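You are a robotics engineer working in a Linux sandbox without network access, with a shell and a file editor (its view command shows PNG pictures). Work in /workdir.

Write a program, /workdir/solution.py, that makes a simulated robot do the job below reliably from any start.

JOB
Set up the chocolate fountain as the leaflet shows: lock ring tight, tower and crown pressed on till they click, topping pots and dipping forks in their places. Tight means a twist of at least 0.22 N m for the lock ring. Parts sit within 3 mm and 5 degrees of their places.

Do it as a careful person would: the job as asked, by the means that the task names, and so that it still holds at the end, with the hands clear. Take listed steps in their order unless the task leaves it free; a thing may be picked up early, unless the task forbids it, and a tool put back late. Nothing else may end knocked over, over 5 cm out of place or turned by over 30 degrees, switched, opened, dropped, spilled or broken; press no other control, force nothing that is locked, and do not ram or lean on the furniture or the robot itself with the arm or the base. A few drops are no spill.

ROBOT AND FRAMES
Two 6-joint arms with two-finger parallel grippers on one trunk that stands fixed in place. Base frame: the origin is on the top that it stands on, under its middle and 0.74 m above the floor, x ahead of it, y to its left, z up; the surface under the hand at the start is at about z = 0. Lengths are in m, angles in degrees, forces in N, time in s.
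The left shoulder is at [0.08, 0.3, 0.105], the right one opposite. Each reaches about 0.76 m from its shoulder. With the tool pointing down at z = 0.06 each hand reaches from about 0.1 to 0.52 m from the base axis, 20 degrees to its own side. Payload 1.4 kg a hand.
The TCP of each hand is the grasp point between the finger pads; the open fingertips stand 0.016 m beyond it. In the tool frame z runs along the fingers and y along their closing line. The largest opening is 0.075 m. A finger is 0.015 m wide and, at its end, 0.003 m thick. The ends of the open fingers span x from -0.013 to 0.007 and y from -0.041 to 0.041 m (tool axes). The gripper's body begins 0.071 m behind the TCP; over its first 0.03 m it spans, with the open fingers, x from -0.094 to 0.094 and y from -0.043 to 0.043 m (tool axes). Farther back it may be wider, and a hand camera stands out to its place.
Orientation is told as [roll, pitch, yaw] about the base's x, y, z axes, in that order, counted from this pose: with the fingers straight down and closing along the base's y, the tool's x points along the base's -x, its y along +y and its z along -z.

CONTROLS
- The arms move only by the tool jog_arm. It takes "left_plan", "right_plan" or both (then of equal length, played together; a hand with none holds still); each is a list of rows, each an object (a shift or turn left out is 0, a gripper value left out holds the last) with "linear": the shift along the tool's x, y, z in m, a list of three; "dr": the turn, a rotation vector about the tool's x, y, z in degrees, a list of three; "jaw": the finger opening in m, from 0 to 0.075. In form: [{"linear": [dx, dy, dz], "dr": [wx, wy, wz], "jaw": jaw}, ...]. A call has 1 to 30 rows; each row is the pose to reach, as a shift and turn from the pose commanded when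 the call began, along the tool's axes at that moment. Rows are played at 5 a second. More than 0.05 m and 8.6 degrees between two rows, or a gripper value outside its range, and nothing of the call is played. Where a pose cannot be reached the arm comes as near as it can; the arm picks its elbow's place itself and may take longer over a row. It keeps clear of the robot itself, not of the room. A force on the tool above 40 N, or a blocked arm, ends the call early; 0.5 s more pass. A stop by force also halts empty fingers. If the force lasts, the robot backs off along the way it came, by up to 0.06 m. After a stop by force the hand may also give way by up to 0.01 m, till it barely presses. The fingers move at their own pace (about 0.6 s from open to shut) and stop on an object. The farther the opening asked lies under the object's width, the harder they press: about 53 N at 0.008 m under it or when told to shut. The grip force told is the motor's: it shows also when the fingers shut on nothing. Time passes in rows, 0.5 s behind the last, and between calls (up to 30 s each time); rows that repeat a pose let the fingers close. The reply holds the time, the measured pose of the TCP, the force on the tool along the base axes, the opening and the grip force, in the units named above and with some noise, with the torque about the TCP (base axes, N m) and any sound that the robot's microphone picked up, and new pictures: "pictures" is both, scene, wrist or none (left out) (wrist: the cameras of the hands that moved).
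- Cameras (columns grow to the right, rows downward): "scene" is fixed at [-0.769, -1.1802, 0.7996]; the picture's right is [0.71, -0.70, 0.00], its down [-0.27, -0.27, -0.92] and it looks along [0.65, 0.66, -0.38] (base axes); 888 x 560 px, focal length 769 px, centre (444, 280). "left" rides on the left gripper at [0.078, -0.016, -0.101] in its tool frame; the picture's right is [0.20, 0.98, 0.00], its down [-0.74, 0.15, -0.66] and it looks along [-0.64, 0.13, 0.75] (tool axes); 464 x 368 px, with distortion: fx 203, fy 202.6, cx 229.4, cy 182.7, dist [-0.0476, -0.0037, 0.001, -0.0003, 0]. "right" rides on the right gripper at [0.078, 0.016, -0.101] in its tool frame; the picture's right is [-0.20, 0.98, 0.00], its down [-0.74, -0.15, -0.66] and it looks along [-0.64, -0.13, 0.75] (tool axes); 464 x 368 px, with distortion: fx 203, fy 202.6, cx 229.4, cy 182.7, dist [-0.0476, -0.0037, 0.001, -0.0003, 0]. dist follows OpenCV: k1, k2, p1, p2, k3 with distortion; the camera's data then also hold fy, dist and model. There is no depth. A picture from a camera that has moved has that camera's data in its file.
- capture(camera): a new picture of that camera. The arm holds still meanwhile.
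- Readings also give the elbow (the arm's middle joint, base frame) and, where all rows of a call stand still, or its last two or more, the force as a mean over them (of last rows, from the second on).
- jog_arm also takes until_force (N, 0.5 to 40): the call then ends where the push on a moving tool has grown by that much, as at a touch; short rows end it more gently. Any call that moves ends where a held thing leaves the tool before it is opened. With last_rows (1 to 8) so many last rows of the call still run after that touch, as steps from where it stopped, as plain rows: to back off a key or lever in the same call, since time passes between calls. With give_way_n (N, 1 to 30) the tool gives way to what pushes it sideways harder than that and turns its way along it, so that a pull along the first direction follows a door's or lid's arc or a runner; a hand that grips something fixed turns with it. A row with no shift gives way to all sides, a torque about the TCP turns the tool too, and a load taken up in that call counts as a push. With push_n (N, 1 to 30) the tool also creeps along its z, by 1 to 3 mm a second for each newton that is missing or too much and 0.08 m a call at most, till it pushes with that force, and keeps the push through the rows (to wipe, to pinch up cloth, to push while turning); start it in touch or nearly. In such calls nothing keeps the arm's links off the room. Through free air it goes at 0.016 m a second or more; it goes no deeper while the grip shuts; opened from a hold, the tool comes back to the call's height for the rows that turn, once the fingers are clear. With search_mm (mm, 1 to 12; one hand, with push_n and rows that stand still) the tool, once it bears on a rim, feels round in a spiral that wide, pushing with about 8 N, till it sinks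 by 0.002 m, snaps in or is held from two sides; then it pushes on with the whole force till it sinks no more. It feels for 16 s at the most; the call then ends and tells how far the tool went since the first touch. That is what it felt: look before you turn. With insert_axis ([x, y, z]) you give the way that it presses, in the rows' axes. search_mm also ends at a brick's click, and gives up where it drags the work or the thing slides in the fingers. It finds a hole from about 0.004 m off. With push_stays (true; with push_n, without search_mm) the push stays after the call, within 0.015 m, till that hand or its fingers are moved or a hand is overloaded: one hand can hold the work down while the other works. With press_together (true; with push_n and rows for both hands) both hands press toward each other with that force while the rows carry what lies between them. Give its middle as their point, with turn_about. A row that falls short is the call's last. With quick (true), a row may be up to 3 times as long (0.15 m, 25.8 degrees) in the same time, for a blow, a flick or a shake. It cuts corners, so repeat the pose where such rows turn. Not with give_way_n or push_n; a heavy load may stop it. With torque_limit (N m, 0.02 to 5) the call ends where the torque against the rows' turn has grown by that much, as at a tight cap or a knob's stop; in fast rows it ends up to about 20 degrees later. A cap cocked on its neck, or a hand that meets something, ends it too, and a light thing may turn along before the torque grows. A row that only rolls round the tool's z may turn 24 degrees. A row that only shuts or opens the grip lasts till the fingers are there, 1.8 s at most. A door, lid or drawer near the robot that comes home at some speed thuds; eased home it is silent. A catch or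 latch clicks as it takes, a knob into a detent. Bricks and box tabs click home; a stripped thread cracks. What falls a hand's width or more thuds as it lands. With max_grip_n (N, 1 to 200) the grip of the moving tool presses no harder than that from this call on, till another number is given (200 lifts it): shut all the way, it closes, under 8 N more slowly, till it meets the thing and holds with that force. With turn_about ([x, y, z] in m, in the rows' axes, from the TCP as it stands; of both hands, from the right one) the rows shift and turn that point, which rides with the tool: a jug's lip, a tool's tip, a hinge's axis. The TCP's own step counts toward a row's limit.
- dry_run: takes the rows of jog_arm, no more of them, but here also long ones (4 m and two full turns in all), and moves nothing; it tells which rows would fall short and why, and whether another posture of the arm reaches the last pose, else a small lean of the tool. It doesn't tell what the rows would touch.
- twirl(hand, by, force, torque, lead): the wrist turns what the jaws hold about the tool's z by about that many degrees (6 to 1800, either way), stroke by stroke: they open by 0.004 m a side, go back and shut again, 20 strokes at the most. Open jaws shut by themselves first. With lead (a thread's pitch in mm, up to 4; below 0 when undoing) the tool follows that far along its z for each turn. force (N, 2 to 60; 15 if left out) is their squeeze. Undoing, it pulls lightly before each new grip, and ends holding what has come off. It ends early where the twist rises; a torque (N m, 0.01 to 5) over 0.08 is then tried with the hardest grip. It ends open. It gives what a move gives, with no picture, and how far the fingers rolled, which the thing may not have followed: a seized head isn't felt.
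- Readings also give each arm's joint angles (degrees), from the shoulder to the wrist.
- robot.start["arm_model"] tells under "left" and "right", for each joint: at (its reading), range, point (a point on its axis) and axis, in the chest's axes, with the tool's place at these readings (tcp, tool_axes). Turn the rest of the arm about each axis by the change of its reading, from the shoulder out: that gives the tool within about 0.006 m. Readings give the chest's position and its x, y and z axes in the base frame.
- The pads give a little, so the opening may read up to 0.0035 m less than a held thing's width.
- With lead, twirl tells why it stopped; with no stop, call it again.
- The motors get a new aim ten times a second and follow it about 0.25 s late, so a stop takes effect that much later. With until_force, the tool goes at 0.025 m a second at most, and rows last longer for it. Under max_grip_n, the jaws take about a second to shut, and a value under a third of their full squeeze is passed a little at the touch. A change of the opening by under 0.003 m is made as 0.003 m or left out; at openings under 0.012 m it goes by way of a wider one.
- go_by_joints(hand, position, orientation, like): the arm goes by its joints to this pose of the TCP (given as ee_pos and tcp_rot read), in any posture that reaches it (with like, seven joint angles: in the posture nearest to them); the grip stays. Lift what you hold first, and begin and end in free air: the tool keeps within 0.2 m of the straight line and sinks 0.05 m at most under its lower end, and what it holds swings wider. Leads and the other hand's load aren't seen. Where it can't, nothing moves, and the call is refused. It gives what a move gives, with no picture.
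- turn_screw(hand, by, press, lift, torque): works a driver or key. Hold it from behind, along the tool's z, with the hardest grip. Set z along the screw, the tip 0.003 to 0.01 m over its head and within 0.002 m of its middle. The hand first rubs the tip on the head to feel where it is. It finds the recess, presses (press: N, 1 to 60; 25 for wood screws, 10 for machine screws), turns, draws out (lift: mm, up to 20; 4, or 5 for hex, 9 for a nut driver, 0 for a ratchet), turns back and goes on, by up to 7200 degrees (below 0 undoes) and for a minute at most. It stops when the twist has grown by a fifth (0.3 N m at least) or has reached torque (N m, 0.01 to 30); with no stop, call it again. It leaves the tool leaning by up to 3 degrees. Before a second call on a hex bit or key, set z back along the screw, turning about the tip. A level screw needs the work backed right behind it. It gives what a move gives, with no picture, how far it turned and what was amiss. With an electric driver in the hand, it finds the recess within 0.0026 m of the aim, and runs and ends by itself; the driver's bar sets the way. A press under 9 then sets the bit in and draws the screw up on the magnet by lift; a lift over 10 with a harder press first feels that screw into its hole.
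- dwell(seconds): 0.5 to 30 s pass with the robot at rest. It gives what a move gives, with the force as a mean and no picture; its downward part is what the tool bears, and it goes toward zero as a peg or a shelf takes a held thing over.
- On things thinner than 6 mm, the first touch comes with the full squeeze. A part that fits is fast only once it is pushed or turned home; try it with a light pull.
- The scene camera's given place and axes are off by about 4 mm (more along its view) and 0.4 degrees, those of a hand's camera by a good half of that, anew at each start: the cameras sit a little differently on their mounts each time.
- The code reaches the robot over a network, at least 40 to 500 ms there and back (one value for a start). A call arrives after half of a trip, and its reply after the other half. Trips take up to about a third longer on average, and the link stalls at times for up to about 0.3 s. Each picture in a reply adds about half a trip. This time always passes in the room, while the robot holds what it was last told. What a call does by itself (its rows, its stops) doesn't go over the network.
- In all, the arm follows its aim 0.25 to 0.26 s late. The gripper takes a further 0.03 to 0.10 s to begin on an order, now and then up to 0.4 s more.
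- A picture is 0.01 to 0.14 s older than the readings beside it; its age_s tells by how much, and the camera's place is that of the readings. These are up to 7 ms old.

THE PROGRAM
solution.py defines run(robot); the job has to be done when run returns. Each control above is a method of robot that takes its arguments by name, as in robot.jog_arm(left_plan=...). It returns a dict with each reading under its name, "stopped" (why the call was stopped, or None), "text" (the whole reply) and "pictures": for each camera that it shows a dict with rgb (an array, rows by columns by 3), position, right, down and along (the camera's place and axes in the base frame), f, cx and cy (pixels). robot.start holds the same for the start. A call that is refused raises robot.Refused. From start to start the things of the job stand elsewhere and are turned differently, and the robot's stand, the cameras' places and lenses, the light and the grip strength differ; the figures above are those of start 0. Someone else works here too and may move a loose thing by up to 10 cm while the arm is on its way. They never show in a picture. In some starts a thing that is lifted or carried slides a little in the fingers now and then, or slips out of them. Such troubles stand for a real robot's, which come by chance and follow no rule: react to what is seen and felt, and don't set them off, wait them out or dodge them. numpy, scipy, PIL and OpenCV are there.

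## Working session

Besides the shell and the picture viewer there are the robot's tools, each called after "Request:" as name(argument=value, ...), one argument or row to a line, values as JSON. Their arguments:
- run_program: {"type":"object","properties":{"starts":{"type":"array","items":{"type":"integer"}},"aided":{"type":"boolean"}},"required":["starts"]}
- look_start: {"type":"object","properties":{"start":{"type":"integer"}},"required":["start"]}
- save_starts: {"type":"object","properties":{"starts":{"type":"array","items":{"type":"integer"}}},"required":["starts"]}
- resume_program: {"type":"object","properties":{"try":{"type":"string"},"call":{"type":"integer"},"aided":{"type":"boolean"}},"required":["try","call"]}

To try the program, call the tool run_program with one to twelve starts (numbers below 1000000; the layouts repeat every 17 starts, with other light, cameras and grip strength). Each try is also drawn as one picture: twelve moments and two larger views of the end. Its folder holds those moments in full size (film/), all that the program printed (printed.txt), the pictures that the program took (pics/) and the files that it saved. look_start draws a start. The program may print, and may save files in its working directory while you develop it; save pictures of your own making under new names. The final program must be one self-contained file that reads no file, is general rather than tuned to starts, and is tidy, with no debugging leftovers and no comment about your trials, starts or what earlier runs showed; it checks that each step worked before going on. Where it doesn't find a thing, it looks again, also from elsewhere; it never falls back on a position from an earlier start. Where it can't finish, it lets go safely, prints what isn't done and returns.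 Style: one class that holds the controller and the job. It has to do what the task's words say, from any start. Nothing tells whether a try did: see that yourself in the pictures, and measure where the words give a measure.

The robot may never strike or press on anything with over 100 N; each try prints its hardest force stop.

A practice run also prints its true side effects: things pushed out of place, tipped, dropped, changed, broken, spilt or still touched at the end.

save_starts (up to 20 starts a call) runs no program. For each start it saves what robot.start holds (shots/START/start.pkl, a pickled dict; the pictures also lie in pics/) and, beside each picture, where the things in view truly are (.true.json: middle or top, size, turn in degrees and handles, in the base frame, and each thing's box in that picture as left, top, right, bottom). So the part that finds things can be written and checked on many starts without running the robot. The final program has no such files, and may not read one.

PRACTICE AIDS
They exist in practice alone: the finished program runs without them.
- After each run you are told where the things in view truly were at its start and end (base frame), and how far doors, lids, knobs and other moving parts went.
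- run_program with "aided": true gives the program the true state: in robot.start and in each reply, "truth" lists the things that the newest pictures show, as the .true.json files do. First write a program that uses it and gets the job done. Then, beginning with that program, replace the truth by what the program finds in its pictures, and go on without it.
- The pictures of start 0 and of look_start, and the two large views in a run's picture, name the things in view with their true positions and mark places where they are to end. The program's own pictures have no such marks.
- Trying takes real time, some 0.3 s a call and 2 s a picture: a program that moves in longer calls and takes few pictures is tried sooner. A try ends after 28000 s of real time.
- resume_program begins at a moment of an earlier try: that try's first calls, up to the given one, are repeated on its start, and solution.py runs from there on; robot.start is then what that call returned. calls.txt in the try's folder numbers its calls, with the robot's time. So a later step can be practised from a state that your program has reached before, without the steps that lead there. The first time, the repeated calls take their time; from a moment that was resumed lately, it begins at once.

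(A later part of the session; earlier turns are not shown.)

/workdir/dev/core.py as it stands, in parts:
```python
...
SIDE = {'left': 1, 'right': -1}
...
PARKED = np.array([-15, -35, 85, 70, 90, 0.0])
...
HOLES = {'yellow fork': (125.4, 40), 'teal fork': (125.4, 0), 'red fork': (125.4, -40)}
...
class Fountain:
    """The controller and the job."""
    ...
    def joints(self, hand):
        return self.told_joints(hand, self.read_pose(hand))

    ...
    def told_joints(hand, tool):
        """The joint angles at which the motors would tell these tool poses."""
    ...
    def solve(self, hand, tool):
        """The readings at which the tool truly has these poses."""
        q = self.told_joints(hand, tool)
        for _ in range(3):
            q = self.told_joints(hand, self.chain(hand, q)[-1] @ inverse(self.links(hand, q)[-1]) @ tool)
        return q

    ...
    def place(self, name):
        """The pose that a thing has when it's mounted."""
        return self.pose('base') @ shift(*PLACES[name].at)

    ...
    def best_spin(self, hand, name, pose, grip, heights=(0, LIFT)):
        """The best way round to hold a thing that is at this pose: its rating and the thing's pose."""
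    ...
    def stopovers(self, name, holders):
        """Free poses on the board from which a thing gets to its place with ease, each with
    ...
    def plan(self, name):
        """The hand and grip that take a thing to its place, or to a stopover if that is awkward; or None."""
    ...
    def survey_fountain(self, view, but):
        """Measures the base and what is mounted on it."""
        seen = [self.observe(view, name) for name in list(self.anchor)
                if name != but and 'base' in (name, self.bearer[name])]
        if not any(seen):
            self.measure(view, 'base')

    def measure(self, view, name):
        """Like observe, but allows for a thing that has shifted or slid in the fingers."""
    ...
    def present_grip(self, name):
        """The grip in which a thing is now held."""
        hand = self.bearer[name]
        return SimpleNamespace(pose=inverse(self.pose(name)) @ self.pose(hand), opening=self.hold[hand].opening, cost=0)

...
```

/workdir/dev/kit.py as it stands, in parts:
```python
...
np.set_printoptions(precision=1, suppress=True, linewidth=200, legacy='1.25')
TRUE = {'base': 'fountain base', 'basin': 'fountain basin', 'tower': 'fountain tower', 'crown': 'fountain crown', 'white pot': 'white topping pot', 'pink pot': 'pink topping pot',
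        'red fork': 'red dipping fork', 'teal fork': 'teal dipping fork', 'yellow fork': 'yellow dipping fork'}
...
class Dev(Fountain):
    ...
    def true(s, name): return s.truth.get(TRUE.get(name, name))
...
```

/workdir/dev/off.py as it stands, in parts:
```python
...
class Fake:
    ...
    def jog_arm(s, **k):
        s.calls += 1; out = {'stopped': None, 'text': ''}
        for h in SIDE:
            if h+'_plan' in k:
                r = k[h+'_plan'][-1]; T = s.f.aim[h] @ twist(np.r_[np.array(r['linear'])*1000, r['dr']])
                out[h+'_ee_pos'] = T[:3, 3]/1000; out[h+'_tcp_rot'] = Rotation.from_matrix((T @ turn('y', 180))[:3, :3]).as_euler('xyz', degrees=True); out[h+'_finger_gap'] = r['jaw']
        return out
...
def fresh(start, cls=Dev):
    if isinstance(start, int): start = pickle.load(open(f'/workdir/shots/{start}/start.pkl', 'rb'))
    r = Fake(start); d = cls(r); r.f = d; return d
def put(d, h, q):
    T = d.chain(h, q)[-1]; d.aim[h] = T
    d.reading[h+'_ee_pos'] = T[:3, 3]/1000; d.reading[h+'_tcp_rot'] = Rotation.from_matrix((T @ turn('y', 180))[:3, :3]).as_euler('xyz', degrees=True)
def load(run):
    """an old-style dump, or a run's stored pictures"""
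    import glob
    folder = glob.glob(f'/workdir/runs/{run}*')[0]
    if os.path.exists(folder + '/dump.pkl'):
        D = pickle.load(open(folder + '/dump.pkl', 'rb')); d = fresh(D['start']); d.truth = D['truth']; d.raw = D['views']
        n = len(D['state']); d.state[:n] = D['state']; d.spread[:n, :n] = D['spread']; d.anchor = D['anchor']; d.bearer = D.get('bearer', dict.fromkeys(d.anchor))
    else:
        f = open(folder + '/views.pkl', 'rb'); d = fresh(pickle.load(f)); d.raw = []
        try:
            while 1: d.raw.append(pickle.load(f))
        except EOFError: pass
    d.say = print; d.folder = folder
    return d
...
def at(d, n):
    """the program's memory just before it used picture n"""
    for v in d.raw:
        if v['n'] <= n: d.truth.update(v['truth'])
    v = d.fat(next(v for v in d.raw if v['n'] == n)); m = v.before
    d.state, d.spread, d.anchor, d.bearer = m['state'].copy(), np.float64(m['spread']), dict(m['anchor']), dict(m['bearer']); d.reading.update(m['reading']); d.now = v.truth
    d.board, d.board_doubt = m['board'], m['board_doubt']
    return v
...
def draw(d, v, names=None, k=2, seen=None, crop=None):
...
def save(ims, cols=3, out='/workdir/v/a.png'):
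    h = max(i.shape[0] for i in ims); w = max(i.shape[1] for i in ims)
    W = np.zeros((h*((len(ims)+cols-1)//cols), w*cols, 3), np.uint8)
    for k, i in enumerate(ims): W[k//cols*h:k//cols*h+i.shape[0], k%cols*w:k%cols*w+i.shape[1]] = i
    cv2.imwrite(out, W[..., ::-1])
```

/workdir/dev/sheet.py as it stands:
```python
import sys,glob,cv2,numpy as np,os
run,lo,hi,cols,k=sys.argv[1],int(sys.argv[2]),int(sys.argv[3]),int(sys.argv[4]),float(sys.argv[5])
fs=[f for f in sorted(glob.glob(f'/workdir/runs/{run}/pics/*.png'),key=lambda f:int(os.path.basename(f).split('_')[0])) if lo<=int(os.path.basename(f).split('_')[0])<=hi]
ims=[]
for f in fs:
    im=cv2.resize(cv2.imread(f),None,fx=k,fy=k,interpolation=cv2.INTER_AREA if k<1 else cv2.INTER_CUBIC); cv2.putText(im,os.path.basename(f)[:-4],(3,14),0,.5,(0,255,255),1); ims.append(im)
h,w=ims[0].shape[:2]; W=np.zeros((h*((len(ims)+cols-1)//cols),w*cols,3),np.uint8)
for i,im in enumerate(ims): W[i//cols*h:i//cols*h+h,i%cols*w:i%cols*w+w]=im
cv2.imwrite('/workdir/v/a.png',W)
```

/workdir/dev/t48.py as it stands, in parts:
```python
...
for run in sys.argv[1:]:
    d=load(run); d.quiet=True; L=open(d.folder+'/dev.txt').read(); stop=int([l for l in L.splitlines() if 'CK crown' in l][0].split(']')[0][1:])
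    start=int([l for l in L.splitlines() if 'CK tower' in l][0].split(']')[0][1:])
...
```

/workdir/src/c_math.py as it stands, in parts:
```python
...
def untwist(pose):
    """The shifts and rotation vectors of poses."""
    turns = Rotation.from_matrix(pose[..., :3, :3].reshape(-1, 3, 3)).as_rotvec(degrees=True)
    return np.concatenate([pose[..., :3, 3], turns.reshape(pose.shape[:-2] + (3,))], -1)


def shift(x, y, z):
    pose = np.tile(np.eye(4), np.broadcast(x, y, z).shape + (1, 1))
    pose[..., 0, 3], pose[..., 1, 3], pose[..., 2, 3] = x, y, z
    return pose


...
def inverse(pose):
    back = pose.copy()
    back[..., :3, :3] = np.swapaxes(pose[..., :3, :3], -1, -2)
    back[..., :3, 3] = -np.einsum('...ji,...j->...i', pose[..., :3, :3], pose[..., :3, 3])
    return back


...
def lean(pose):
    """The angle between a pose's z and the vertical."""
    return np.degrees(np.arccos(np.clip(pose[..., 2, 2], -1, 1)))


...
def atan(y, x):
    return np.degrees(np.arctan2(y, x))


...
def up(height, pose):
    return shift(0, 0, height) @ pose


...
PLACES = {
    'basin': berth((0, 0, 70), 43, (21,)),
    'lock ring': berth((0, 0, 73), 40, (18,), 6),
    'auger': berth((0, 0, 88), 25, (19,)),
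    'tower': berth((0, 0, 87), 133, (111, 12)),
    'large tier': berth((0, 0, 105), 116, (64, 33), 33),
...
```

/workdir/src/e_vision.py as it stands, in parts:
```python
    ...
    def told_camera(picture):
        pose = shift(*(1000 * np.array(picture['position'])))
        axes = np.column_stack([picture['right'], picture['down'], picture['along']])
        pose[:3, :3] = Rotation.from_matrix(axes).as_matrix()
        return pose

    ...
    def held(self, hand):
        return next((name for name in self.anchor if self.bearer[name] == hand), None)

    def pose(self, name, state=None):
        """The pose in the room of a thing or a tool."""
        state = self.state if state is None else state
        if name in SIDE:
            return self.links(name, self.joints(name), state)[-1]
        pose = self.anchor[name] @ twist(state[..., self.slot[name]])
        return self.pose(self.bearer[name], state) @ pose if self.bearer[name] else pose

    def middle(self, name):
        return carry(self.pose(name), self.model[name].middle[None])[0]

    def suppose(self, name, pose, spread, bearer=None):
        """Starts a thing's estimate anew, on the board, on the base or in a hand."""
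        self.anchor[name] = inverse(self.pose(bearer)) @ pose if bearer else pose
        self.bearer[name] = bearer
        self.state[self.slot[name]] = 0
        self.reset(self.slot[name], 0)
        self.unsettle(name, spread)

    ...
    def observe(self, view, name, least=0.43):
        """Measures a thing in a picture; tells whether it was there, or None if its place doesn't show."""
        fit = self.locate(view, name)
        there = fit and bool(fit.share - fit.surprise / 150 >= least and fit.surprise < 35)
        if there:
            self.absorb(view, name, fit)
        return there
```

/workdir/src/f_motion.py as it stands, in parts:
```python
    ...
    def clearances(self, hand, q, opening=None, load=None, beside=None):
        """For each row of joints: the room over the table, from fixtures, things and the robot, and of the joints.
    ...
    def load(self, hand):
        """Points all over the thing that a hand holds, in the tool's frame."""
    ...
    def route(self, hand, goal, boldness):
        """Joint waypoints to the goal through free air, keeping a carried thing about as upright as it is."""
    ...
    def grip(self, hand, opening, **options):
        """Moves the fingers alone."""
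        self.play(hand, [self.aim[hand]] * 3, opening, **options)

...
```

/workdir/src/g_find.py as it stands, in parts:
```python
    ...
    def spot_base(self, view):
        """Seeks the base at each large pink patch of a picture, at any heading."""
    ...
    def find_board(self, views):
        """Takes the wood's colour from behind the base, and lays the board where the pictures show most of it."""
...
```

View /workdir/runs/038_start98/film.png

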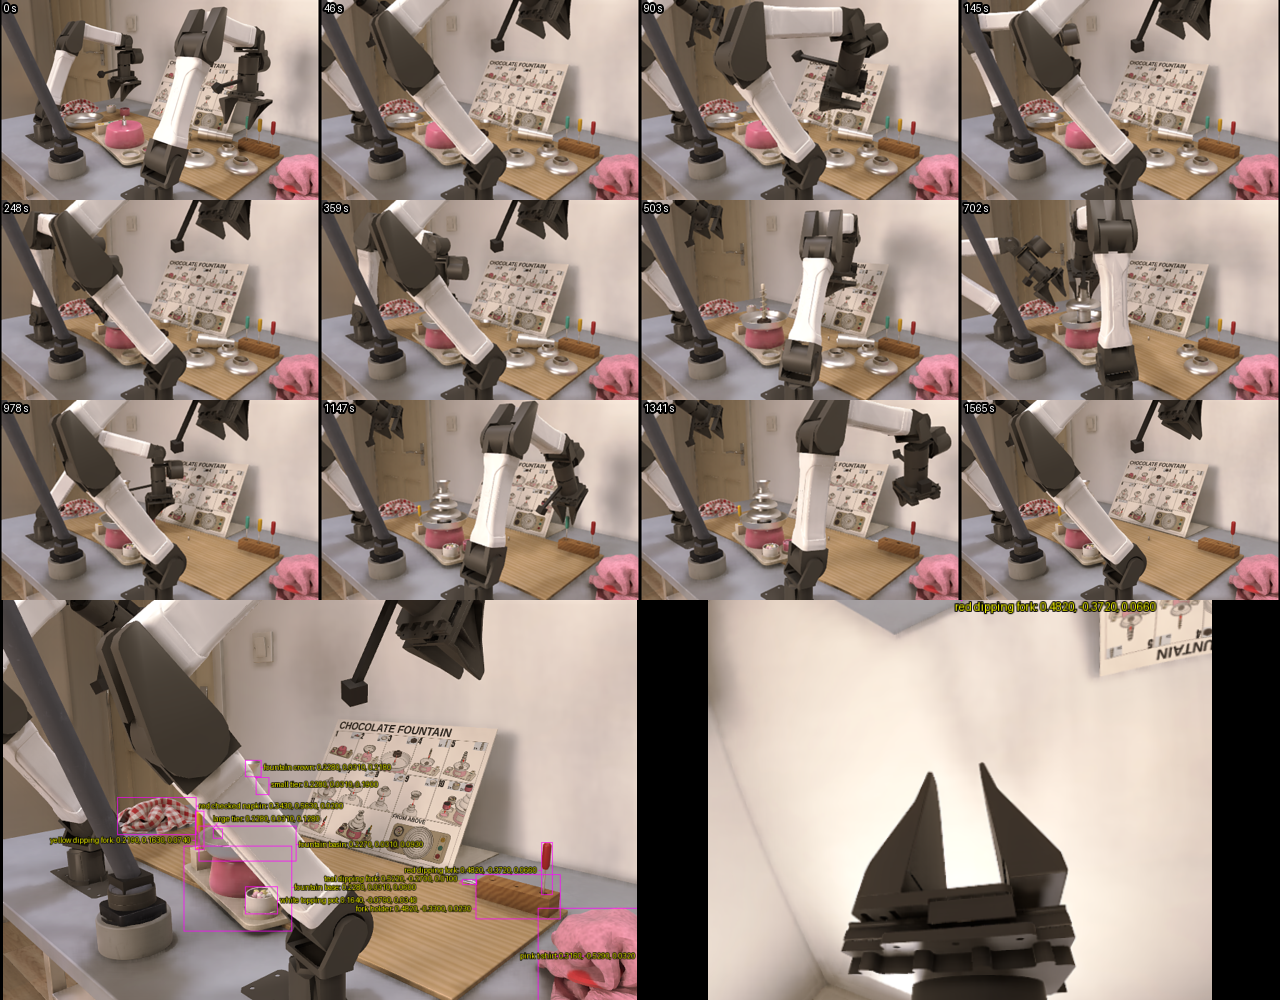

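```bash
cd /workdir; python dev/sheet.py 038_start98 643 698 4 0.8
```

```text
(no output)
```

View /workdir/v/a.png

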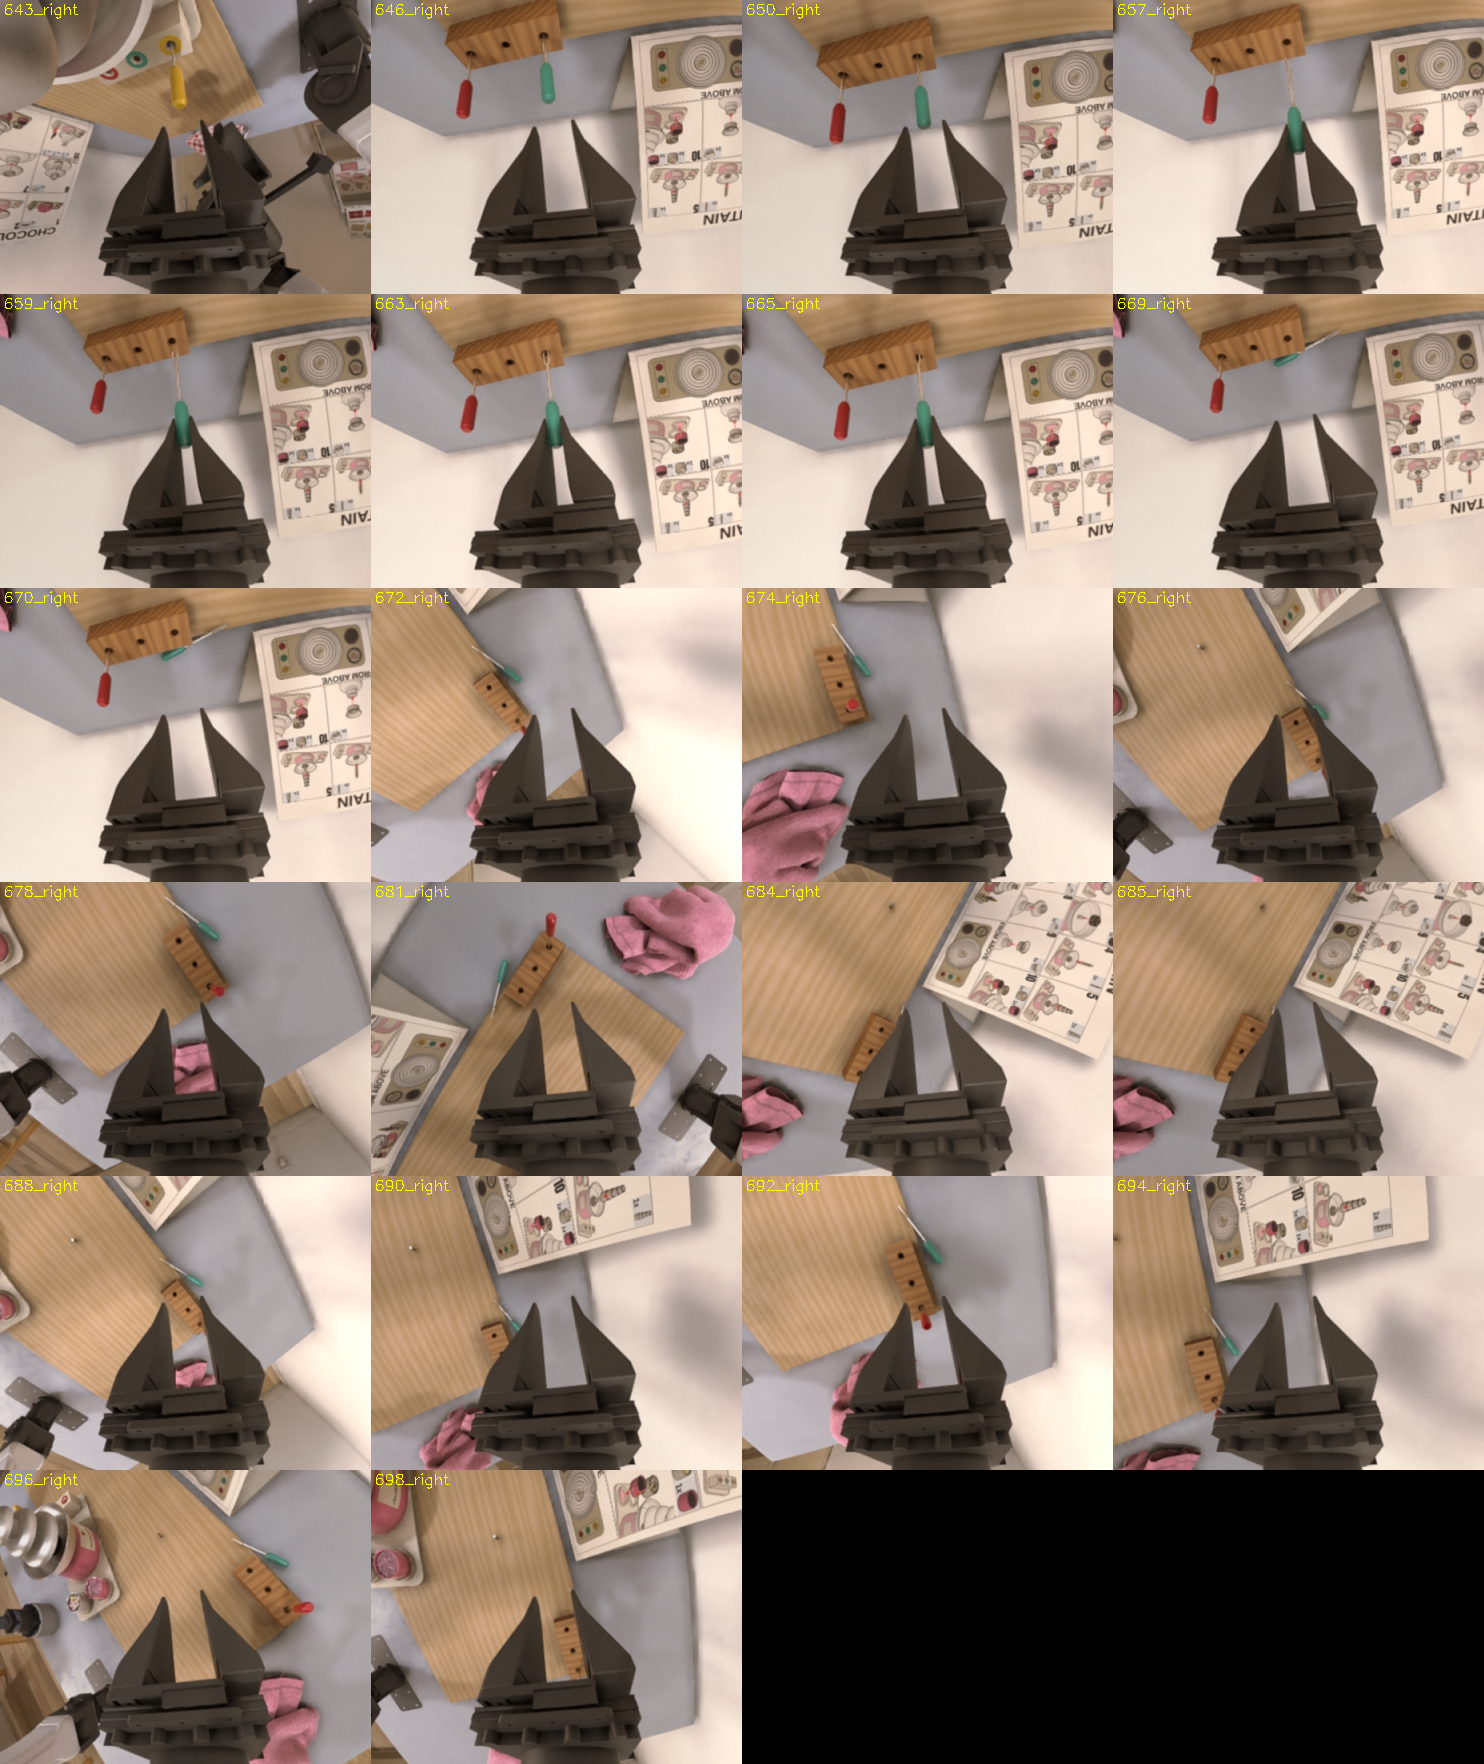

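```bash
cd /workdir; awk '$1>=585 && $1<=640' runs/038_start98/calls.txt | tr '\n' ';' | sed 's/ s / /g; s/jog_arm/j/g; s/capture/C/g'; echo; echo; grep -H '!!' runs/03[3-7]_*/dev.txt | sed 's/  */ /g; s/runs\///; s/\/dev.txt//' | grep -v "heard': 'a sharp snap\|torque\|twist" | cut -c1-210 | head -70
```

```text
585 1120.5 j;586 1120.7 C;587 1120.8 C;588 1123.9 j;589 1125.3 j;590 1126.6 j;591 1126.7 C;592 1129.2 C;593 1130.6 C;594 1135.9 j;595 1140.9 j;596 1141.0 C;597 1142.5 j;598 1143.4 j;599 1144.2 j;600 1144.4 C;601 1145.6 j;602 1146.5 j;603 1147.3 j;604 1148.7 j;605 1150.6 j;606 1150.7 C;607 1155.6 j;608 1155.7 C;609 1157.0 j;610 1157.8 j;611 1158.7 j;612 1158.8 C;613 1162.7 j;614 1162.8 C;615 1164.2 j;616 1165.7 j;617 1166.9 j;618 1167.0 C;619 1168.0 C;620 1173.2 j;621 1173.3 C;622 1175.6 j;623 1175.8 C;624 1178.1 j;625 1178.2 C;626 1180.8 j;627 1180.9 C;628 1188.9 j;629 1191.8 j;630 1191.9 C;631 1199.2 j;632 1200.2 j;633 1200.3 C;634 1203.9 C;635 1208.3 j;636 1208.4 C;637 1211.5 j;638 1211.6 C;639 1213.7 j;640 1213.8 C;

033_start54:[260] !! jog_arm None {'heard': 'snap'}
033_start54:[396] !! jog_arm None {'heard': 'snap'}
033_start56:[260] !! jog_arm None {'heard': 'snap'}
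033_start56:[426] !! jog_arm None {'heard': 'snap'}
033_start57:[284] !! jog_arm None {'heard': 'snap'}
033_start57:[420] !! jog_arm None {'heard': 'snap'}
033_start58:[284] !! jog_arm None {'heard': 'snap'}
033_start58:[464] !! jog_arm None {'heard': 'snap'}
033_start59:[267] !! jog_arm None {'heard': 'snap'}
033_start59:[415] !! jog_arm None {'heard': 'snap'}
033_start61:[248] !! jog_arm None {'heard': 'snap'}
033_start61:[390] !! jog_arm None {'heard': 'snap'}
033_start62:[278] !! jog_arm None {'heard': 'snap'}
033_start62:[422] !! jog_arm None {'heard': 'snap'}
033_start63:[285] !! jog_arm None {'heard': 'snap'}
033_start63:[408] !! jog_arm None {'heard': 'snap'}
033_start63:[419] !! jog_arm None {'left hand out of reach, approached as far as the arm can': 'row 1 (row 1: joint 4 at its end (1 is at the shoulder); short by 0.004 m and 1.0 degrees)'}
033_start63:[420] !! jog_arm None {'left hand out of reach, approached as far as the arm can': 'row 1 (row 1: joint 4 at its end (1 is at the shoulder); short by 0.007 m and 0.0 degrees)'}
033_start65:[276] !! jog_arm None {'heard': 'snap'}
033_start65:[401] !! jog_arm None {'heard': 'snap'}
033_start67:[258] !! jog_arm None {'heard': 'snap'}
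033_start67:[407] !! jog_arm None {'heard': 'snap'}
036_start68:[269] !! jog_arm None {'heard': 'snap'}
036_start68:[316] !! jog_arm stopped in row 6 (right hand): the held thing left the tool; the commanded pose is now the measured one {'stopped in row 6 (right hand)': 'the held thing left the tool; the commande
036_start68:[435] !! jog_arm None {'heard': 'snap'}
036_start68:[491] !! jog_arm stopped in row 5 (left hand): the held thing left the tool; the commanded pose is now the measured one {'stopped in row 5 (left hand)': 'the held thing left the tool; the commanded 
036_start69:[275] !! jog_arm None {'heard': 'snap'}
036_start69:[439] !! jog_arm None {'heard': 'snap'}
036_start70:[596] !! jog_arm None {'heard': 'snap'}
036_start70:[726] !! jog_arm None {'heard': 'snap'}
036_start70:[771] !! jog_arm None {'left hand out of reach, approached as far as the arm can': 'row 3 (row 3: joint 4 at its end (1 is at the shoulder); short by 0.008 m and 0.0 degrees)'}
036_start71:[254] !! jog_arm None {'heard': 'snap'}
036_start71:[391] !! jog_arm None {'heard': 'snap'}
036_start73:[261] !! jog_arm None {'heard': 'snap'}
036_start73:[391] !! jog_arm None {'heard': 'snap'}
036_start74:[279] !! jog_arm None {'heard': 'snap'}
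036_start74:[410] !! jog_arm None {'heard': 'snap'}
036_start75:[324] !! jog_arm None {'heard': 'snap'}
036_start75:[488] !! jog_arm None {'heard': 'snap'}
036_start76:[259] !! jog_arm None {'heard': 'snap'}
036_start76:[414] !! jog_arm None {'heard': 'snap'}
036_start77:[388] !! jog_arm None {'heard': 'snap'}
036_start77:[545] !! jog_arm None {'heard': 'snap'}
036_start78:[300] !! jog_arm None {'heard': 'snap'}
036_start78:[435] !! jog_arm None {'heard': 'snap'}
036_start79:[274] !! jog_arm None {'heard': 'snap'}
036_start79:[412] !! jog_arm None {'heard': 'snap'}
037_start80:[332] !! jog_arm None {'heard': 'snap'}
037_start80:[459] !! jog_arm None {'heard': 'snap'}
037_start81:[300] !! jog_arm None {'heard': 'snap'}
037_start81:[428] !! jog_arm None {'heard': 'snap'}
037_start82:[281] !! jog_arm None {'heard': 'snap'}
037_start82:[416] !! jog_arm None {'heard': 'snap'}
037_start83:[273] !! jog_arm None {'heard': 'snap'}
037_start83:[431] !! jog_arm None {'heard': 'snap'}
037_start84:[438] !! jog_arm None {'heard': 'snap'}
037_start84:[560] !! jog_arm None {'heard': 'snap'}
037_start85:[279] !! jog_arm None {'heard': 'snap'}
037_start85:[425] !! jog_arm None {'heard': 'snap'}
037_start86:[317] !! jog_arm None {'heard': 'snap'}
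037_start86:[466] !! jog_arm None {'heard': 'snap'}
037_start87:[280] !! jog_arm None {'heard': 'snap'}
037_start87:[410] !! jog_arm None {'heard': 'snap'}
037_start88:[279] !! jog_arm None {'heard': 'snap'}
037_start88:[413] !! jog_arm None {'heard': 'snap'}
037_start89:[318] !! jog_arm None {'heard': 'snap'}
037_start89:[450] !! jog_arm None {'heard': 'snap'}
037_start90:[264] !! jog_arm None {'heard': 'snap'}
037_start90:[392] !! jog_arm None {'heard': 'snap'}
037_start91:[258] !! jog_arm None {'heard': 'snap'}
```

```bash
cd /workdir; grep -H 'FORGET' runs/03[3-7]_*/dev.txt | sed 's/  */ /g; s/runs\///; s/\/dev.txt//' | cut -c1-150
```

```text
033_start57:[223] FORGET tower [ 213.6 -170.8 29.1] lean 94.6 true [ 174 -178 28] 95
033_start58:[226] FORGET tower [ 228.5 -203.4 27.8] lean 94.5 true [ 202 -252 29] 95
033_start58:[366] FORGET small tier [ 191.5 -306.7 17.9] lean 1.9 true [ 190 -306 21] 0
033_start61:[257] FORGET large tier [ -23. -185.4 22.2] lean 0.5 true [ -33 -277 23] 0
033_start62:[289] FORGET large tier [ 73.6 -264.1 21.2] lean 0.3 true [ 18 -298 23] 0
033_start62:[478] FORGET pink pot [ -2.6 128. 35.4] lean 0.5 true [ -4 127 34] 0
033_start63:[228] FORGET tower [ 143.3 -187.3 27.1] lean 93.8 true [ 119 -225 29] 95
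033_start64:[167] FORGET lock ring [ 0.2 0.5 96.1] lean 0.1 true [ 0 0 95] 0
033_start65:[220] FORGET tower [179.9 -80.7 28.5] lean 94.0 true [124 -41 29] 95
034_start54:[188] FORGET teal fork [ 248.9 -355. 65.5] lean 1.0 true [ 259 -242 65] 10
034_start54:[310] FORGET red fork [ 248.4 -439.5 65.7] lean 0.6 true [ 236 -324 65] 9
034_start59:[291] FORGET pink pot [-34.1 124.6 32.3] lean 1.1 true [-35 123 34] 0
034_start59:[299] FORGET red fork [ -43.8 -124.8 72.2] lean 2.9 true [ -42 -125 74] 3
034_start61:[231] FORGET red fork [ 189.3 -390.9 65.3] lean 1.1 true [ 119 -135 107] 47
034_start65:[293] FORGET pink pot [ -8.7 128.5 33. ] lean 0.2 true [ -7 127 34] 0
034_start65:[301] FORGET red fork [ -67.8 -114.4 72.5] lean 2.8 true [ -69 -113 74] 3
036_start68:[316] FORGET medium tier [ 112. -367.8 63.5] lean 0.5 true [ 111 -369 22] 0
036_start68:[332] FORGET medium tier [ 111.6 -369.4 20.8] lean 0.3 true [ 59 -307 22] 0
036_start68:[491] FORGET pink pot [258.1 289.4 55. ] lean 0.6 true [249 291 24] 0
036_start69:[217] FORGET tower [ 244.6 -122.8 28.3] lean 94.5 true [ 188 -141 29] 95
036_start71:[593] FORGET red fork [ 44.8 123.8 72.9] lean 0.0 true [ 45 126 74] 4
036_start72:[251] FORGET tower [ 202.7 -179.9 27.6] lean 94.3 true [ 177 -249 29] 95
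036_start72:[266] FORGET tower [ 179.3 -246.3 28.4] lean 94.4 true [ 177 -249 29] 95
036_start72:[280] FORGET tower [ 179.1 -247.1 27.5] lean 94.0 true [ 177 -249 29] 95
036_start72:[291] FORGET tower [ 179. -246.8 27.6] lean 94.1 true [ 177 -249 29] 95
036_start72:[305] FORGET tower [ 179.2 -248.3 27.4] lean 94.5 true [ 177 -249 29] 95
036_start74:[216] FORGET tower [ 215.2 -169.5 29.2] lean 94.7 true [ 174 -177 28] 95
036_start74:[452] FORGET pink pot [251.9 342.3 21.1] lean 11.3 true [328 277 16] 0
036_start75:[269] FORGET tower [ 229. -202.1 27.7] lean 93.3 true [ 202 -251 29] 95
036_start75:[501] FORGET white pot [292.6 385.5 15.1] lean 13.7 true [288 389 24] 0
036_start77:[115] FORGET lock ring [203.4 162.5 19.4] lean 0.1 true [145 200 19] 0
037_start80:[216] FORGET tower [ 142.5 -188.1 28.2] lean 95.8 true [ 119 -225 29] 95
037_start81:[220] FORGET tower [ 248.3 -204.9 29.3] lean 94.3 true [ 192 -240 29] 95
037_start82:[224] FORGET tower [178.9 -80.8 29. ] lean 93.9 true [126 -42 29] 95
037_start83:[219] FORGET tower [ 160.2 -167.4 26.9] lean 95.1 true [ 151 -160 29] 95
037_start84:[317] FORGET tower [136.7 402.6 67.9] lean 1.4 true [ 197 -218 29] 95
037_start84:[334] FORGET tower [134.2 403.3 67.8] lean 1.7 true [ 197 -218 29] 95
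037_start84:[660] FORGET pink pot [316.9 315.3 22.5] lean 13.2 true [315 318 21] 14
037_start84:[828] FORGET red fork [ 268.2 -413.5 65.1] lean 6.1 true [ 231 -398 65] 7
037_start85:[288] FORGET large tier [ 63.5 -247.1 21.5] lean 0.3 true [ 11 -276 23] 0
037_start86:[255] FORGET tower [ 238.1 -130.9 27.1] lean 93.9 true [ 180 -149 29] 95
037_start88:[87] FORGET basin [ 4.7 277.6 22.7] lean 0.6 true [ 41 239 23] 0
037_start89:[114] FORGET lock ring [110.5 8.8 18.8] lean 0.2 true [112 8 19] 0
037_start89:[230] FORGET tower [ 204.2 -184.9 28.4] lean 94.6 true [ 178 -246 29] 95
```

```bash
cd /workdir; grep -H 'left the tool' runs/*/dev.txt runs/*/printed.txt | sed 's/  */ /g; s/runs\///; s/\/dev.txt//' | cut -c1-90; ls runs | sed 's/_.*//' | uniq -c | tr '\n' ' '; echo; for r in runs/03[67]_*; do echo -n "${r#runs/} "; grep -c . $r/dev.txt | tr '\n' ' '; grep -E "fetch .* True" $r/dev.txt | sed 's/  */ /g' | cut -c1-60 | tr '\n' ';'; echo; done; sed 's/  */ /g' runs/037_start81/dev.txt | grep -E "fetch|NO ROUTE|CK" | tail -32 | cut -c1-150
```

```text
031_start43:[472] !! jog_arm stopped in row 6 (left hand): the held thing left the tool; t
036_start68:[316] !! jog_arm stopped in row 6 (right hand): the held thing left the tool; 
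036_start68:[491] !! jog_arm stopped in row 5 (left hand): the held thing left the tool; t
      1 002       1 003       1 004       1 005       1 006       2 007       1 008       1 009       1 010       1 011       3 012       6 013       2 014       1 015       1 016       1 017       1 018       1 019       1 020       1 021       1 022       1 023       1 024       1 025       1 026       1 027       1 028       1 029       1 030       6 031       1 032      12 033       4 034       4 035      12 036      12 037      12 038 
036_start68 169 
036_start69 166 
036_start70 186 [506] fetch tower True ('left', 8, -95, 31);
036_start71 158 [427] fetch pink pot True ('left', 18, 40, 47);
036_start72 76 
036_start73 151 
036_start74 173 [449] fetch pink pot True ('left', 22, 15, 47);[465] fetch pink pot True ('left', 18, 40, 47);
036_start75 179 
036_start76 166 [365] fetch crown True ('right', 15, 0, 49);
036_start77 205 [497] fetch crown True ('left', 19, 0, 49);
036_start78 153 
036_start79 159 
037_start80 195 [213] fetch tower True ('right', 13, -75, 41);[230] fetch tower True ('right', 14, -75, 36);
037_start81 200 
037_start82 182 
037_start83 182 [311] fetch medium tier True ('right', 8, 0, 42.2);
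037_start84 209 [653] fetch pink pot True ('left', 21, 30, 47);[674] fetch pink pot True ('left', 21, 30, 47);
037_start85 190 
037_start86 199 
037_start87 211 [215] fetch tower True ('right', 11, -95, 36);
037_start88 204 [456] fetch pink pot True ('left', 7, 40, 47);
037_start89 181 [245] fetch tower True ('right', 13, 110, 46);
037_start90 176 
037_start91 171 
[365] CK medium tier t=708 wall 2197 cpu 297 rss 266 free 1174
[365] fetch small tier False ('right', 24, 30, 37.4)
[399] CK small tier t=777 wall 2418 cpu 327 rss 266 free 1164
[399] fetch crown False ('right', 23, 35, 49)
[433] CK crown t=842 wall 2644 cpu 359 rss 266 free 1164
[433] fetch white pot False ('left', 22, 0, 47)
[446] NO ROUTE left 0 [-12.1 31.4 75.4 74.9 87.9 -96. ] [74.2 38.6 63.8 79. 87.8 -8.8] [-6.7 -7. ]
[446] NO ROUTE left 1 [-12.1 31.4 75.4 74.9 87.9 -96. ] [74.2 38.6 63.8 79. 87.8 -8.8] [-6.7 -7. ]
[446] NO ROUTE left 2 [-12.1 31.4 75.4 74.9 87.9 -96. ] [74.2 38.6 63.8 79. 87.8 -8.8] [-6.7 -7. ]
[446] NO ROUTE left 3 [-12.1 31.4 75.4 74.9 87.9 -96. ] [74.2 38.6 63.8 79. 87.8 -8.8] [-6.7 -7. ]
[461] fetch white pot False ('left', 22, 0, 47)
[472] NO ROUTE left 0 [32.4 34.9 69.4 78.8 88.6 75.5] [ 79.8 27.9 80.6 73.5 88.1 -87.8] [-3.1 -7. ]
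[472] NO ROUTE left 1 [32.4 34.9 69.4 78.8 88.6 75.5] [ 79.8 27.9 80.6 73.5 88.1 -87.8] [-3.1 -7. ]
[472] NO ROUTE left 2 [32.4 34.9 69.4 78.8 88.6 75.5] [ 79.8 27.9 80.6 73.5 88.1 -87.8] [-3.1 -7. ]
[495] CK white pot t=978 wall 3040 cpu 427 rss 266 free 1170
[495] fetch pink pot False ('left', 15, 0, 47)
[508] NO ROUTE left 0 [ 1. 37. 65.8 79.8 88.3 -62.6] [ 70.3 41.5 58.6 81.2 86.5 -67.7] [-2.2 -7. ]
[508] NO ROUTE left 1 [ 1. 37. 65.8 79.8 88.3 -62.6] [ 70.3 41.5 58.6 81.2 86.5 -67.7] [-2.2 -7. ]
[508] NO ROUTE left 2 [ 1. 37. 65.8 79.8 88.3 -62.6] [ 70.3 41.5 58.6 81.2 86.5 -67.7] [-2.2 -7. ]
[508] NO ROUTE left 3 [ 1. 37. 65.8 79.8 88.3 -62.6] [ 70.3 41.5 58.6 81.2 86.5 -67.7] [-2.2 -7. ]
[520] fetch pink pot False ('right', 20, 30, 47)
[548] CK pink pot t=1082 wall 3303 cpu 475 rss 266 free 1163
[548] fetch yellow fork False ('right', 22, 30, 12)
[558] NO ROUTE right 0 [-3.6 15.8 83.8 52. 91.3 -0.2] [70.4 43.9 34.8 78.5 91.2 3.6] [ 9.2 17.8]
[558] NO ROUTE right 1 [-3.6 15.8 83.8 52. 91.3 -0.2] [70.4 43.9 34.8 78.5 91.2 3.6] [ 9.2 17.8]
[588] CK yellow fork t=1163 wall 3620 cpu 528 rss 266 free 1160
[588] fetch teal fork False ('right', 21, 30, 12)
[599] NO ROUTE right 0 [ 1.7 15.8 83.4 52. 90.9 0.1] [ 68. 38.7 44.7 70.5 101.1 18.2] [ 8.3 17.8]
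[621] CK teal fork t=1248 wall 3952 cpu 577 rss 266 free 1157
[621] fetch red fork False ('right', 20, 30, 12)
[653] CK red fork t=1310 wall 4098 cpu 599 rss 266 free 1366
[667] CK end t=1348 wall 4203 cpu 622 rss 266 free 1940
```

```bash
cd /workdir; sed 's/  */ /g' runs/037_start81/dev.txt | grep -E "SEARCH" | cut -c1-80 | tr '\n' ';'; echo; awk '{if(NR>1 && $2-p>7) printf "%s:%.1f%s ", $1, $2-p, substr($4,1,1); p=$2}' runs/037_start81/calls.txt; echo; python - <<'E'
import pickle
f=open('/workdir/runs/037_start81/routes.pkl','rb')
try:
    while 1:
        c,a,m,r,t=pickle.load(f)
        if t>1: print(c,a[2],round(t,1),end='; ')
except EOFError: pass
E
echo; awk '{if(NR>1 && $2-p>7) printf "%s:%.1f%s ", $1, $2-p, substr($4,1,1); p=$2}' runs/038_start98/calls.txt
```

```text
[82] SEARCH basin 70/13 5s ;[82] SEARCH auger 73/23 19s ;[82] SEARCH large tier 69/32 5s ;[82] SEARCH medium tier 66/24 5s ;[82] SEARCH small tier 64/32 5s ;[82] SEARCH lock ring 100/0 3s ;[82] SEARCH pink pot 67/0 4s ;[82] SEARCH yellow fork 72/0 2s ;[82] SEARCH teal fork 67/0 2s ;[82] SEARCH red fork 73/0 3s ;[82] SEARCH tower 63/31 42s ;[82] SEARCH crown 84/48 4s ;[82] SEARCH white pot 70/25 7s ;[234] SEARCH tower 75/32 15s ;
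4:9.0j 16:8.1j 30:7.3j 46:7.4j 83:34.4j 152:8.0j 155:7.4j 159:7.7j 162:7.4j 166:7.8j 173:8.1j 180:8.1j 235:18.7j 245:7.9j 306:7.9j 336:7.5j 346:9.2j 348:7.1j 366:7.5j 379:7.6j 393:9.9j 416:7.9j 425:7.1j 434:7.4j 447:25.9j 462:9.5j 473:20.7j 496:9.3j 509:24.7j 521:7.2j 534:7.5j 559:19.8j 580:8.3j 600:16.6j 610:7.5j 613:9.4j 622:7.1j 
15 0 1.1; 94 0 1.3; 122 0 1.5; 202 0 1.5; 217 0 1.2; 244 0 1.9; 288 0 1.3; 288 1 1.1; 305 0 1.3; 314 0 1.6; 335 0 1.9; 345 0 3.0; 366 0 1.4; 378 0 2.5; 410 0 2.3; 446 0 6.5; 446 1 4.5; 446 2 4.3; 446 3 4.2; 461 0 1.0; 472 0 1.6; 472 1 3.4; 472 2 4.9; 472 3 1.4; 495 0 1.1; 508 0 5.3; 508 1 5.2; 508 2 3.6; 508 3 4.9; 508 0 1.2; 533 0 1.7; 558 0 5.6; 558 1 5.7; 558 2 2.3; 589 0 1.8; 599 0 6.0; 599 1 4.5; 622 0 1.6; 631 0 1.1; 666 0 1.1; 
32:7.3j 40:7.3j 57:7.7j 60:7.3j 87:35.3j 155:7.8j 158:8.3j 162:8.0j 169:7.7j 177:7.7j 185:7.7j 227:9.9j 235:7.7j 242:7.5j 245:28.1j 256:8.6j 268:9.3j 280:8.2j 363:7.8j 413:9.2j 433:7.6j 464:8.5j 480:8.1j 493:21.6j 504:7.4j 546:7.9j 628:8.0j 631:7.3j 656:7.3j 692:7.3j 764:7.6j 769:7.5j 789:7.5j 810:7.4j 815:8.5j 
```

Request:
save_starts(
  starts=[98,102],
)

```text
shots/98: start.pkl, pics/000_scene.true.json, pics/000_right.true.json, pics/000_left.true.json
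shots/102: start.pkl, pics/000_scene.true.json, pics/000_right.true.json, pics/000_left.true.json
```

```bash
cd /workdir/dev; cat > replay.py <<'E'
from off import *
import json,glob
class Tape:
    """the pictures of a clean run, with the filter rebuilt from them"""
    def __init__(s, run):
        s.folder=glob.glob(f'/workdir/runs/{run}*')[0]; s.start=int(s.folder.split('start')[-1]); s.d=fresh(s.start); s.d.say=lambda *a:0
        s.pics=sorted((int(os.path.basename(f).split('_')[0]),os.path.basename(f).split('_')[1][:-4]) for f in glob.glob(s.folder+'/pics/*.png') if 'scene' not in f)
        s.true={t['name']:t for f in glob.glob(f'/workdir/shots/{s.start}/pics/*.true.json') for t in json.load(open(f))}
    def look(s, n, gap=75):
        hand=dict(s.pics)[n]; d=s.d; f=f'{s.folder}/pics/{n:03d}_{hand}'
        pic=dict(json.load(open(f+'.json')),rgb=cv2.imread(f+'.png')[...,::-1].copy())
        put(d,hand,d.told_joints(hand,d.told_camera(pic)@inverse(d.mount[hand]))); d.reading[hand+'_finger_gap']=gap/1000
        d.robot.r.capture=lambda camera:{'pictures':{hand:pic}}
        v=d.look(hand); v.n=n; return v
    def prepare(s, last):
        d=s.d; views=[]
        for n,h in s.pics:
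            if 0<n<=last:
                v=s.look(n)
                if 'base' not in d.anchor: d.spot_base(v)
                else: d.observe(v,'base')
                views.append(v)
        d.find_board(views[:18]); d.board_doubt=6.; return views
    def shifted(s, name):
        return 1000*np.array(s.true[TRUE.get(name,name)]['centre'])+(s.d.pose('base')[:3,3]-1000*np.array(s.true['fountain base']['centre']))*[1,1,0]
E
cat > t54.py <<'E'
from replay import *
t=Tape('038_start98'); d=t.d; d.limit=1e9; t.prepare(88); print(d.board, d.pose('base')[:3,3])
for n in list(PLACES)[:-2]: d.suppose(n,d.place(n),(.5,.5,1,.5,.5,5),'base')
for n in ('teal fork','red fork'): d.suppose(n,shift(*(t.shifted(n)-d.model[n].middle)),(3,3,.7,5,5,.1))
put(d,'left',PARKED)
for n in (643,646,650):
    v=t.look(n,30); d.survey_fountain(v,None); print(n,d.observe(v,'teal fork'),d.observe(v,'red fork'),d.middle('teal fork'))
t0=time.process_time(); c=d.plan('teal fork'); print(c.hand,c.ratings,c.merit,d.detour,time.process_time()-t0)
d.taken_from=d.pose('teal fork'); d.hold['right']=c.grip
v=t.look(657,11); d.suppose('teal fork',up(45,d.taken_from),(1.5,1.5,1.5,2,4,2),'right'); print(d.measure(v,'teal fork'),d.middle('teal fork'),lean(d.pose('teal fork')))
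g=d.present_grip('teal fork'); print(untwist(g.pose), untwist(c.grip.pose),d.joints('right'))
way=PLACES['teal fork']; r,spun=d.best_spin('right','teal fork',d.place('teal fork'),g,(way.end,way.clear)); print('rating',r)
goal=d.solve('right',up(way.clear+3,spun@g.pose)); print(goal,d.clearances('right',np.array([d.joints('right'),goal]),load=d.load('right')))
for b in range(4):
    t0=time.process_time(); r=Fountain.route(d,'right',goal,b); print(b,r and len(r),time.process_time()-t0)
t0=time.process_time(); print([p[:3,3] for _,p in d.stopovers('teal fork',[SimpleNamespace(hand='right',grip=g,ratings=[])])],time.process_time()-t0)
E
python t54.py
```

```text
Traceback (most recent call last):
  File "/workdir/dev/t54.py", line 2, in <module>
    t=Tape('038_start98'); d=t.d; d.limit=1e9; t.prepare(88); print(d.board, d.pose('base')[:3,3])
  File "/workdir/dev/replay.py", line 8, in __init__
    s.true={t['name']:t for f in glob.glob(f'/workdir/shots/{s.start}/pics/*.true.json') for t in json.load(open(f))}
            ~^^^^^^^^
TypeError: string indices must be integers, not 'str'
```

```bash
cd /workdir/dev; head -c 200 ../shots/98/pics/000_scene.true.json; echo; sed -i "s/for t in json.load(open(f))}/for t in json.load(open(f))['things']}/" replay.py; python t54.py
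```

```text
{"time_s": 0.0, "things": [{"name": "fountain base", "centre": [0.228, 0.031, 0.06], "size": [0.32, 0.144, 0.103], "yaw": 76.0, "tilt": 0, "foot_top_z": [0.008, 0.111], "box": [253, 323, 412, 463]}, {
[352.  28.   0.] [234.2  33.2   8. ]
643 None None [ 488.2 -285.8   66. ]
646 True True [ 488.3 -286.3   65.9]
650 True True [ 488.2 -286.2   65.9]
right [19.934795556218546, 18.4234256104855] 20.259247727155902 False 0.6447804640000001
True [ 492.1 -286.   108.1] 6.823226702057596
[ -0.4  -0.2  95.2  -0.1 156.9   1.1] [ -3.    0.   93.2   0.  150.    0. ] [ 2.2 16.2 82.5 52.6 91.4  0.3]
rating -inf
[ 64.9  54.6  13.8  89.8  84.6 -10.9] [[   9.2   13.2   33.   612.3  343.8]
 [  20.6  207.1  -10.8  224.5 -134.7]]
0 2 1.5804386490000013
1 2 1.504276077
2 2 1.480532041
3 2 1.550948266999999
[] 2.9486636540000006
```

```bash
cd /workdir/dev; cat > t55.py <<'E'
from off import *
import sys
for run in sys.argv[1:]:
    d=load(run); d.say=lambda *a:0; prev=None; out=[]; pv=None
    for v in d.raw:
        b=v['before']; held=[n for n in b['anchor'] if b['bearer'][n] in SIDE]
        if held and held!=prev and (held[0] in HOLES or held[0]=='auger'):
            n=held[0]; w=at(d,v['n']); l0=lean(d.pose(n)); g0=inverse(d.pose(n))@d.pose(v['hand']); d.quiet=True; ok=d.measure(w,n); g1=inverse(d.pose(n))@d.pose(v['hand'])
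            tl=lambda g: atan(g[0,2],-g[2,2]) if abs(g[1,2])<.3 else 180-lean(g)
            t=v['truth'].get(TRUE.get(n,n))
            out.append(f"{n[:2]} {l0:.0f}>{lean(d.pose(n)):.0f}|{t and t['tilt']} g{180-lean(g0):.0f}>{180-lean(g1):.0f}")
        prev=held
    print(run[-2:],*out,sep='  ',flush=True)
E
(python t55.py 037_start{80..91} > /tmp/o0 & python t55.py 036_start{68..79} > /tmp/o1; wait); cat /tmp/o0 /tmp/o1
```

```text
80  au 0>1|0 g30>30  ye 1>5|0 g15>11  ye 0>1|1 g15>15  te 1>8|1 g15>8  re 1>8|0 g15>7
81  au 1>1|1 g30>30  ye 1>7|0 g30>23  te 0>1|0 g30>29  re 1>0|0 g30>30
82  au 1>1|0 g30>29  ye 0>0|1 g15>15  te 1>1|0 g30>30  re 1>3|1 g45>47  re 0>1|1 g45>46
83  au 0>1|0 g30>30  ye 1>1|0 g30>29  te 1>1|0 g30>30  re 2>1|1 g60>58
84  au 1>2|0 g30>29  ye 1>3|0 g30>25  ye 1>5|7 g30>26  te 0>1|1 g30>30  re 1>2|1 g30>31  ye 0>6|1 g15>9
85  au 1>1|0 g30>30  ye 1>0|1 g15>16  ye 0>4|1 g15>11  te 1>1|0 g30>31  re 1>3|1 g20>23  te 0>1|1 g30>30
86  au 1>1|1 g30>29  ye 2>2|0 g45>46  te 1>1|0 g30>30  te 0>1|1 g30>31  re 1>5|0 g30>24
87  au 1>1|1 g30>31  ye 1>1|0 g15>16  ye 0>2|1 g15>14  te 0>1|1 g15>16  te 0>1|1 g15>15  te 1>2|1 g15>15  re 1>1|0 g15>15  re 0>4|1 g15>11
88  au 1>2|0 g30>29  ye 1>1|0 g30>30  te 1>2|0 g45>46  re 2>1|1 g60>57  ye 0>3|2 g30>32  ye 0>0|0 g15>15
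89  au 2>1|1 g30>31  ye 0>0|0 g30>30  te 0>7|0 g30>24  re 1>3|1 g20>21
90  au 1>2|0 g30>29  ye 1>0|1 g15>15  ye 0>8|0 g15>8  te 1>0|0 g15>16  re 1>1|0 g15>16
91  au 1>2|1 g30>30  ye 0>2|0 g30>28  te 1>1|0 g15>15  re 0>1|0 g15>14  re 0>1|0 g15>17
68  au 1>2|0 g30>29  ye 1>8|1 g15>8  te 1>0|0 g15>16  re 2>6|2 g15>10
69  au 0>1|0 g30>30  ye 1>2|1 g45>46  te 0>1|0 g30>31  re 1>3|0 g30>31
70  au 1>0|1 g30>31  ye 2>1|0 g15>16  te 1>2|1 g15>17  re 1>0|0 g15>16
71  au 1>1|0 g30>30  ye 0>0|1 g30>30  te 0>1|0 g45>43  re 1>3|1 g60>62
72  au 1>2|1 g30>30
73  au 1>1|0 g30>31  ye 0>1|1 g15>14  te 1>9|0 g30>22  re 1>1|0 g15>15
74  au 0>1|1 g31>30  ye 1>2|1 g15>14  te 1>1|0 g30>30  re 1>2|0 g15>14
75  au 1>1|1 g30>30  ye 1>1|1 g15>15  te 0>1|0 g15>14  re 1>0|1 g15>15
76  au 1>1|1 g30>30  ye 1>2|1 g15>15  te 1>0|0 g15>16  re 0>3|0 g20>23
77  au 1>1|1 g30>30  ye 0>0|0 g15>15  te 0>0|0 g15>15  re 0>4|0 g15>13
78  au 1>1|0 g30>30  ye 0>0|0 g30>31  te 0>0|0 g30>31  re 1>1|2 g60>61
79  au 1>2|0 g30>30  ye 1>2|1 g15>14  te 1>2|1 g15>14  re 2>1|0 g45>45
```

```bash
cd /workdir/dev; cat > t56.py <<'E'
from off import *
import sys
ims=[]
for run in ['037_start80','037_start89']:
    d=load(run); d.say=lambda *a:0; prev=None
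    for v in d.raw:
        b=v['before']; held=[n for n in b['anchor'] if b['bearer'][n] in SIDE]
        if held and held!=prev and held[0] in HOLES and len(ims)<12:
            n=held[0]; w=at(d,v['n']); a=draw(d,w,[n],4,crop=480)[:,140:340]; d.quiet=True; ok=d.measure(w,n); b=draw(d,w,[n],4,crop=480)[:,140:340].copy()
            cv2.putText(b,f'{lean(d.pose(n)):.0f}',(3,20),0,.7,(0,0,255),2); ims+=[a,b]
        prev=held
save(ims,6)
E
python t56.py
```

```text
(no output)
```

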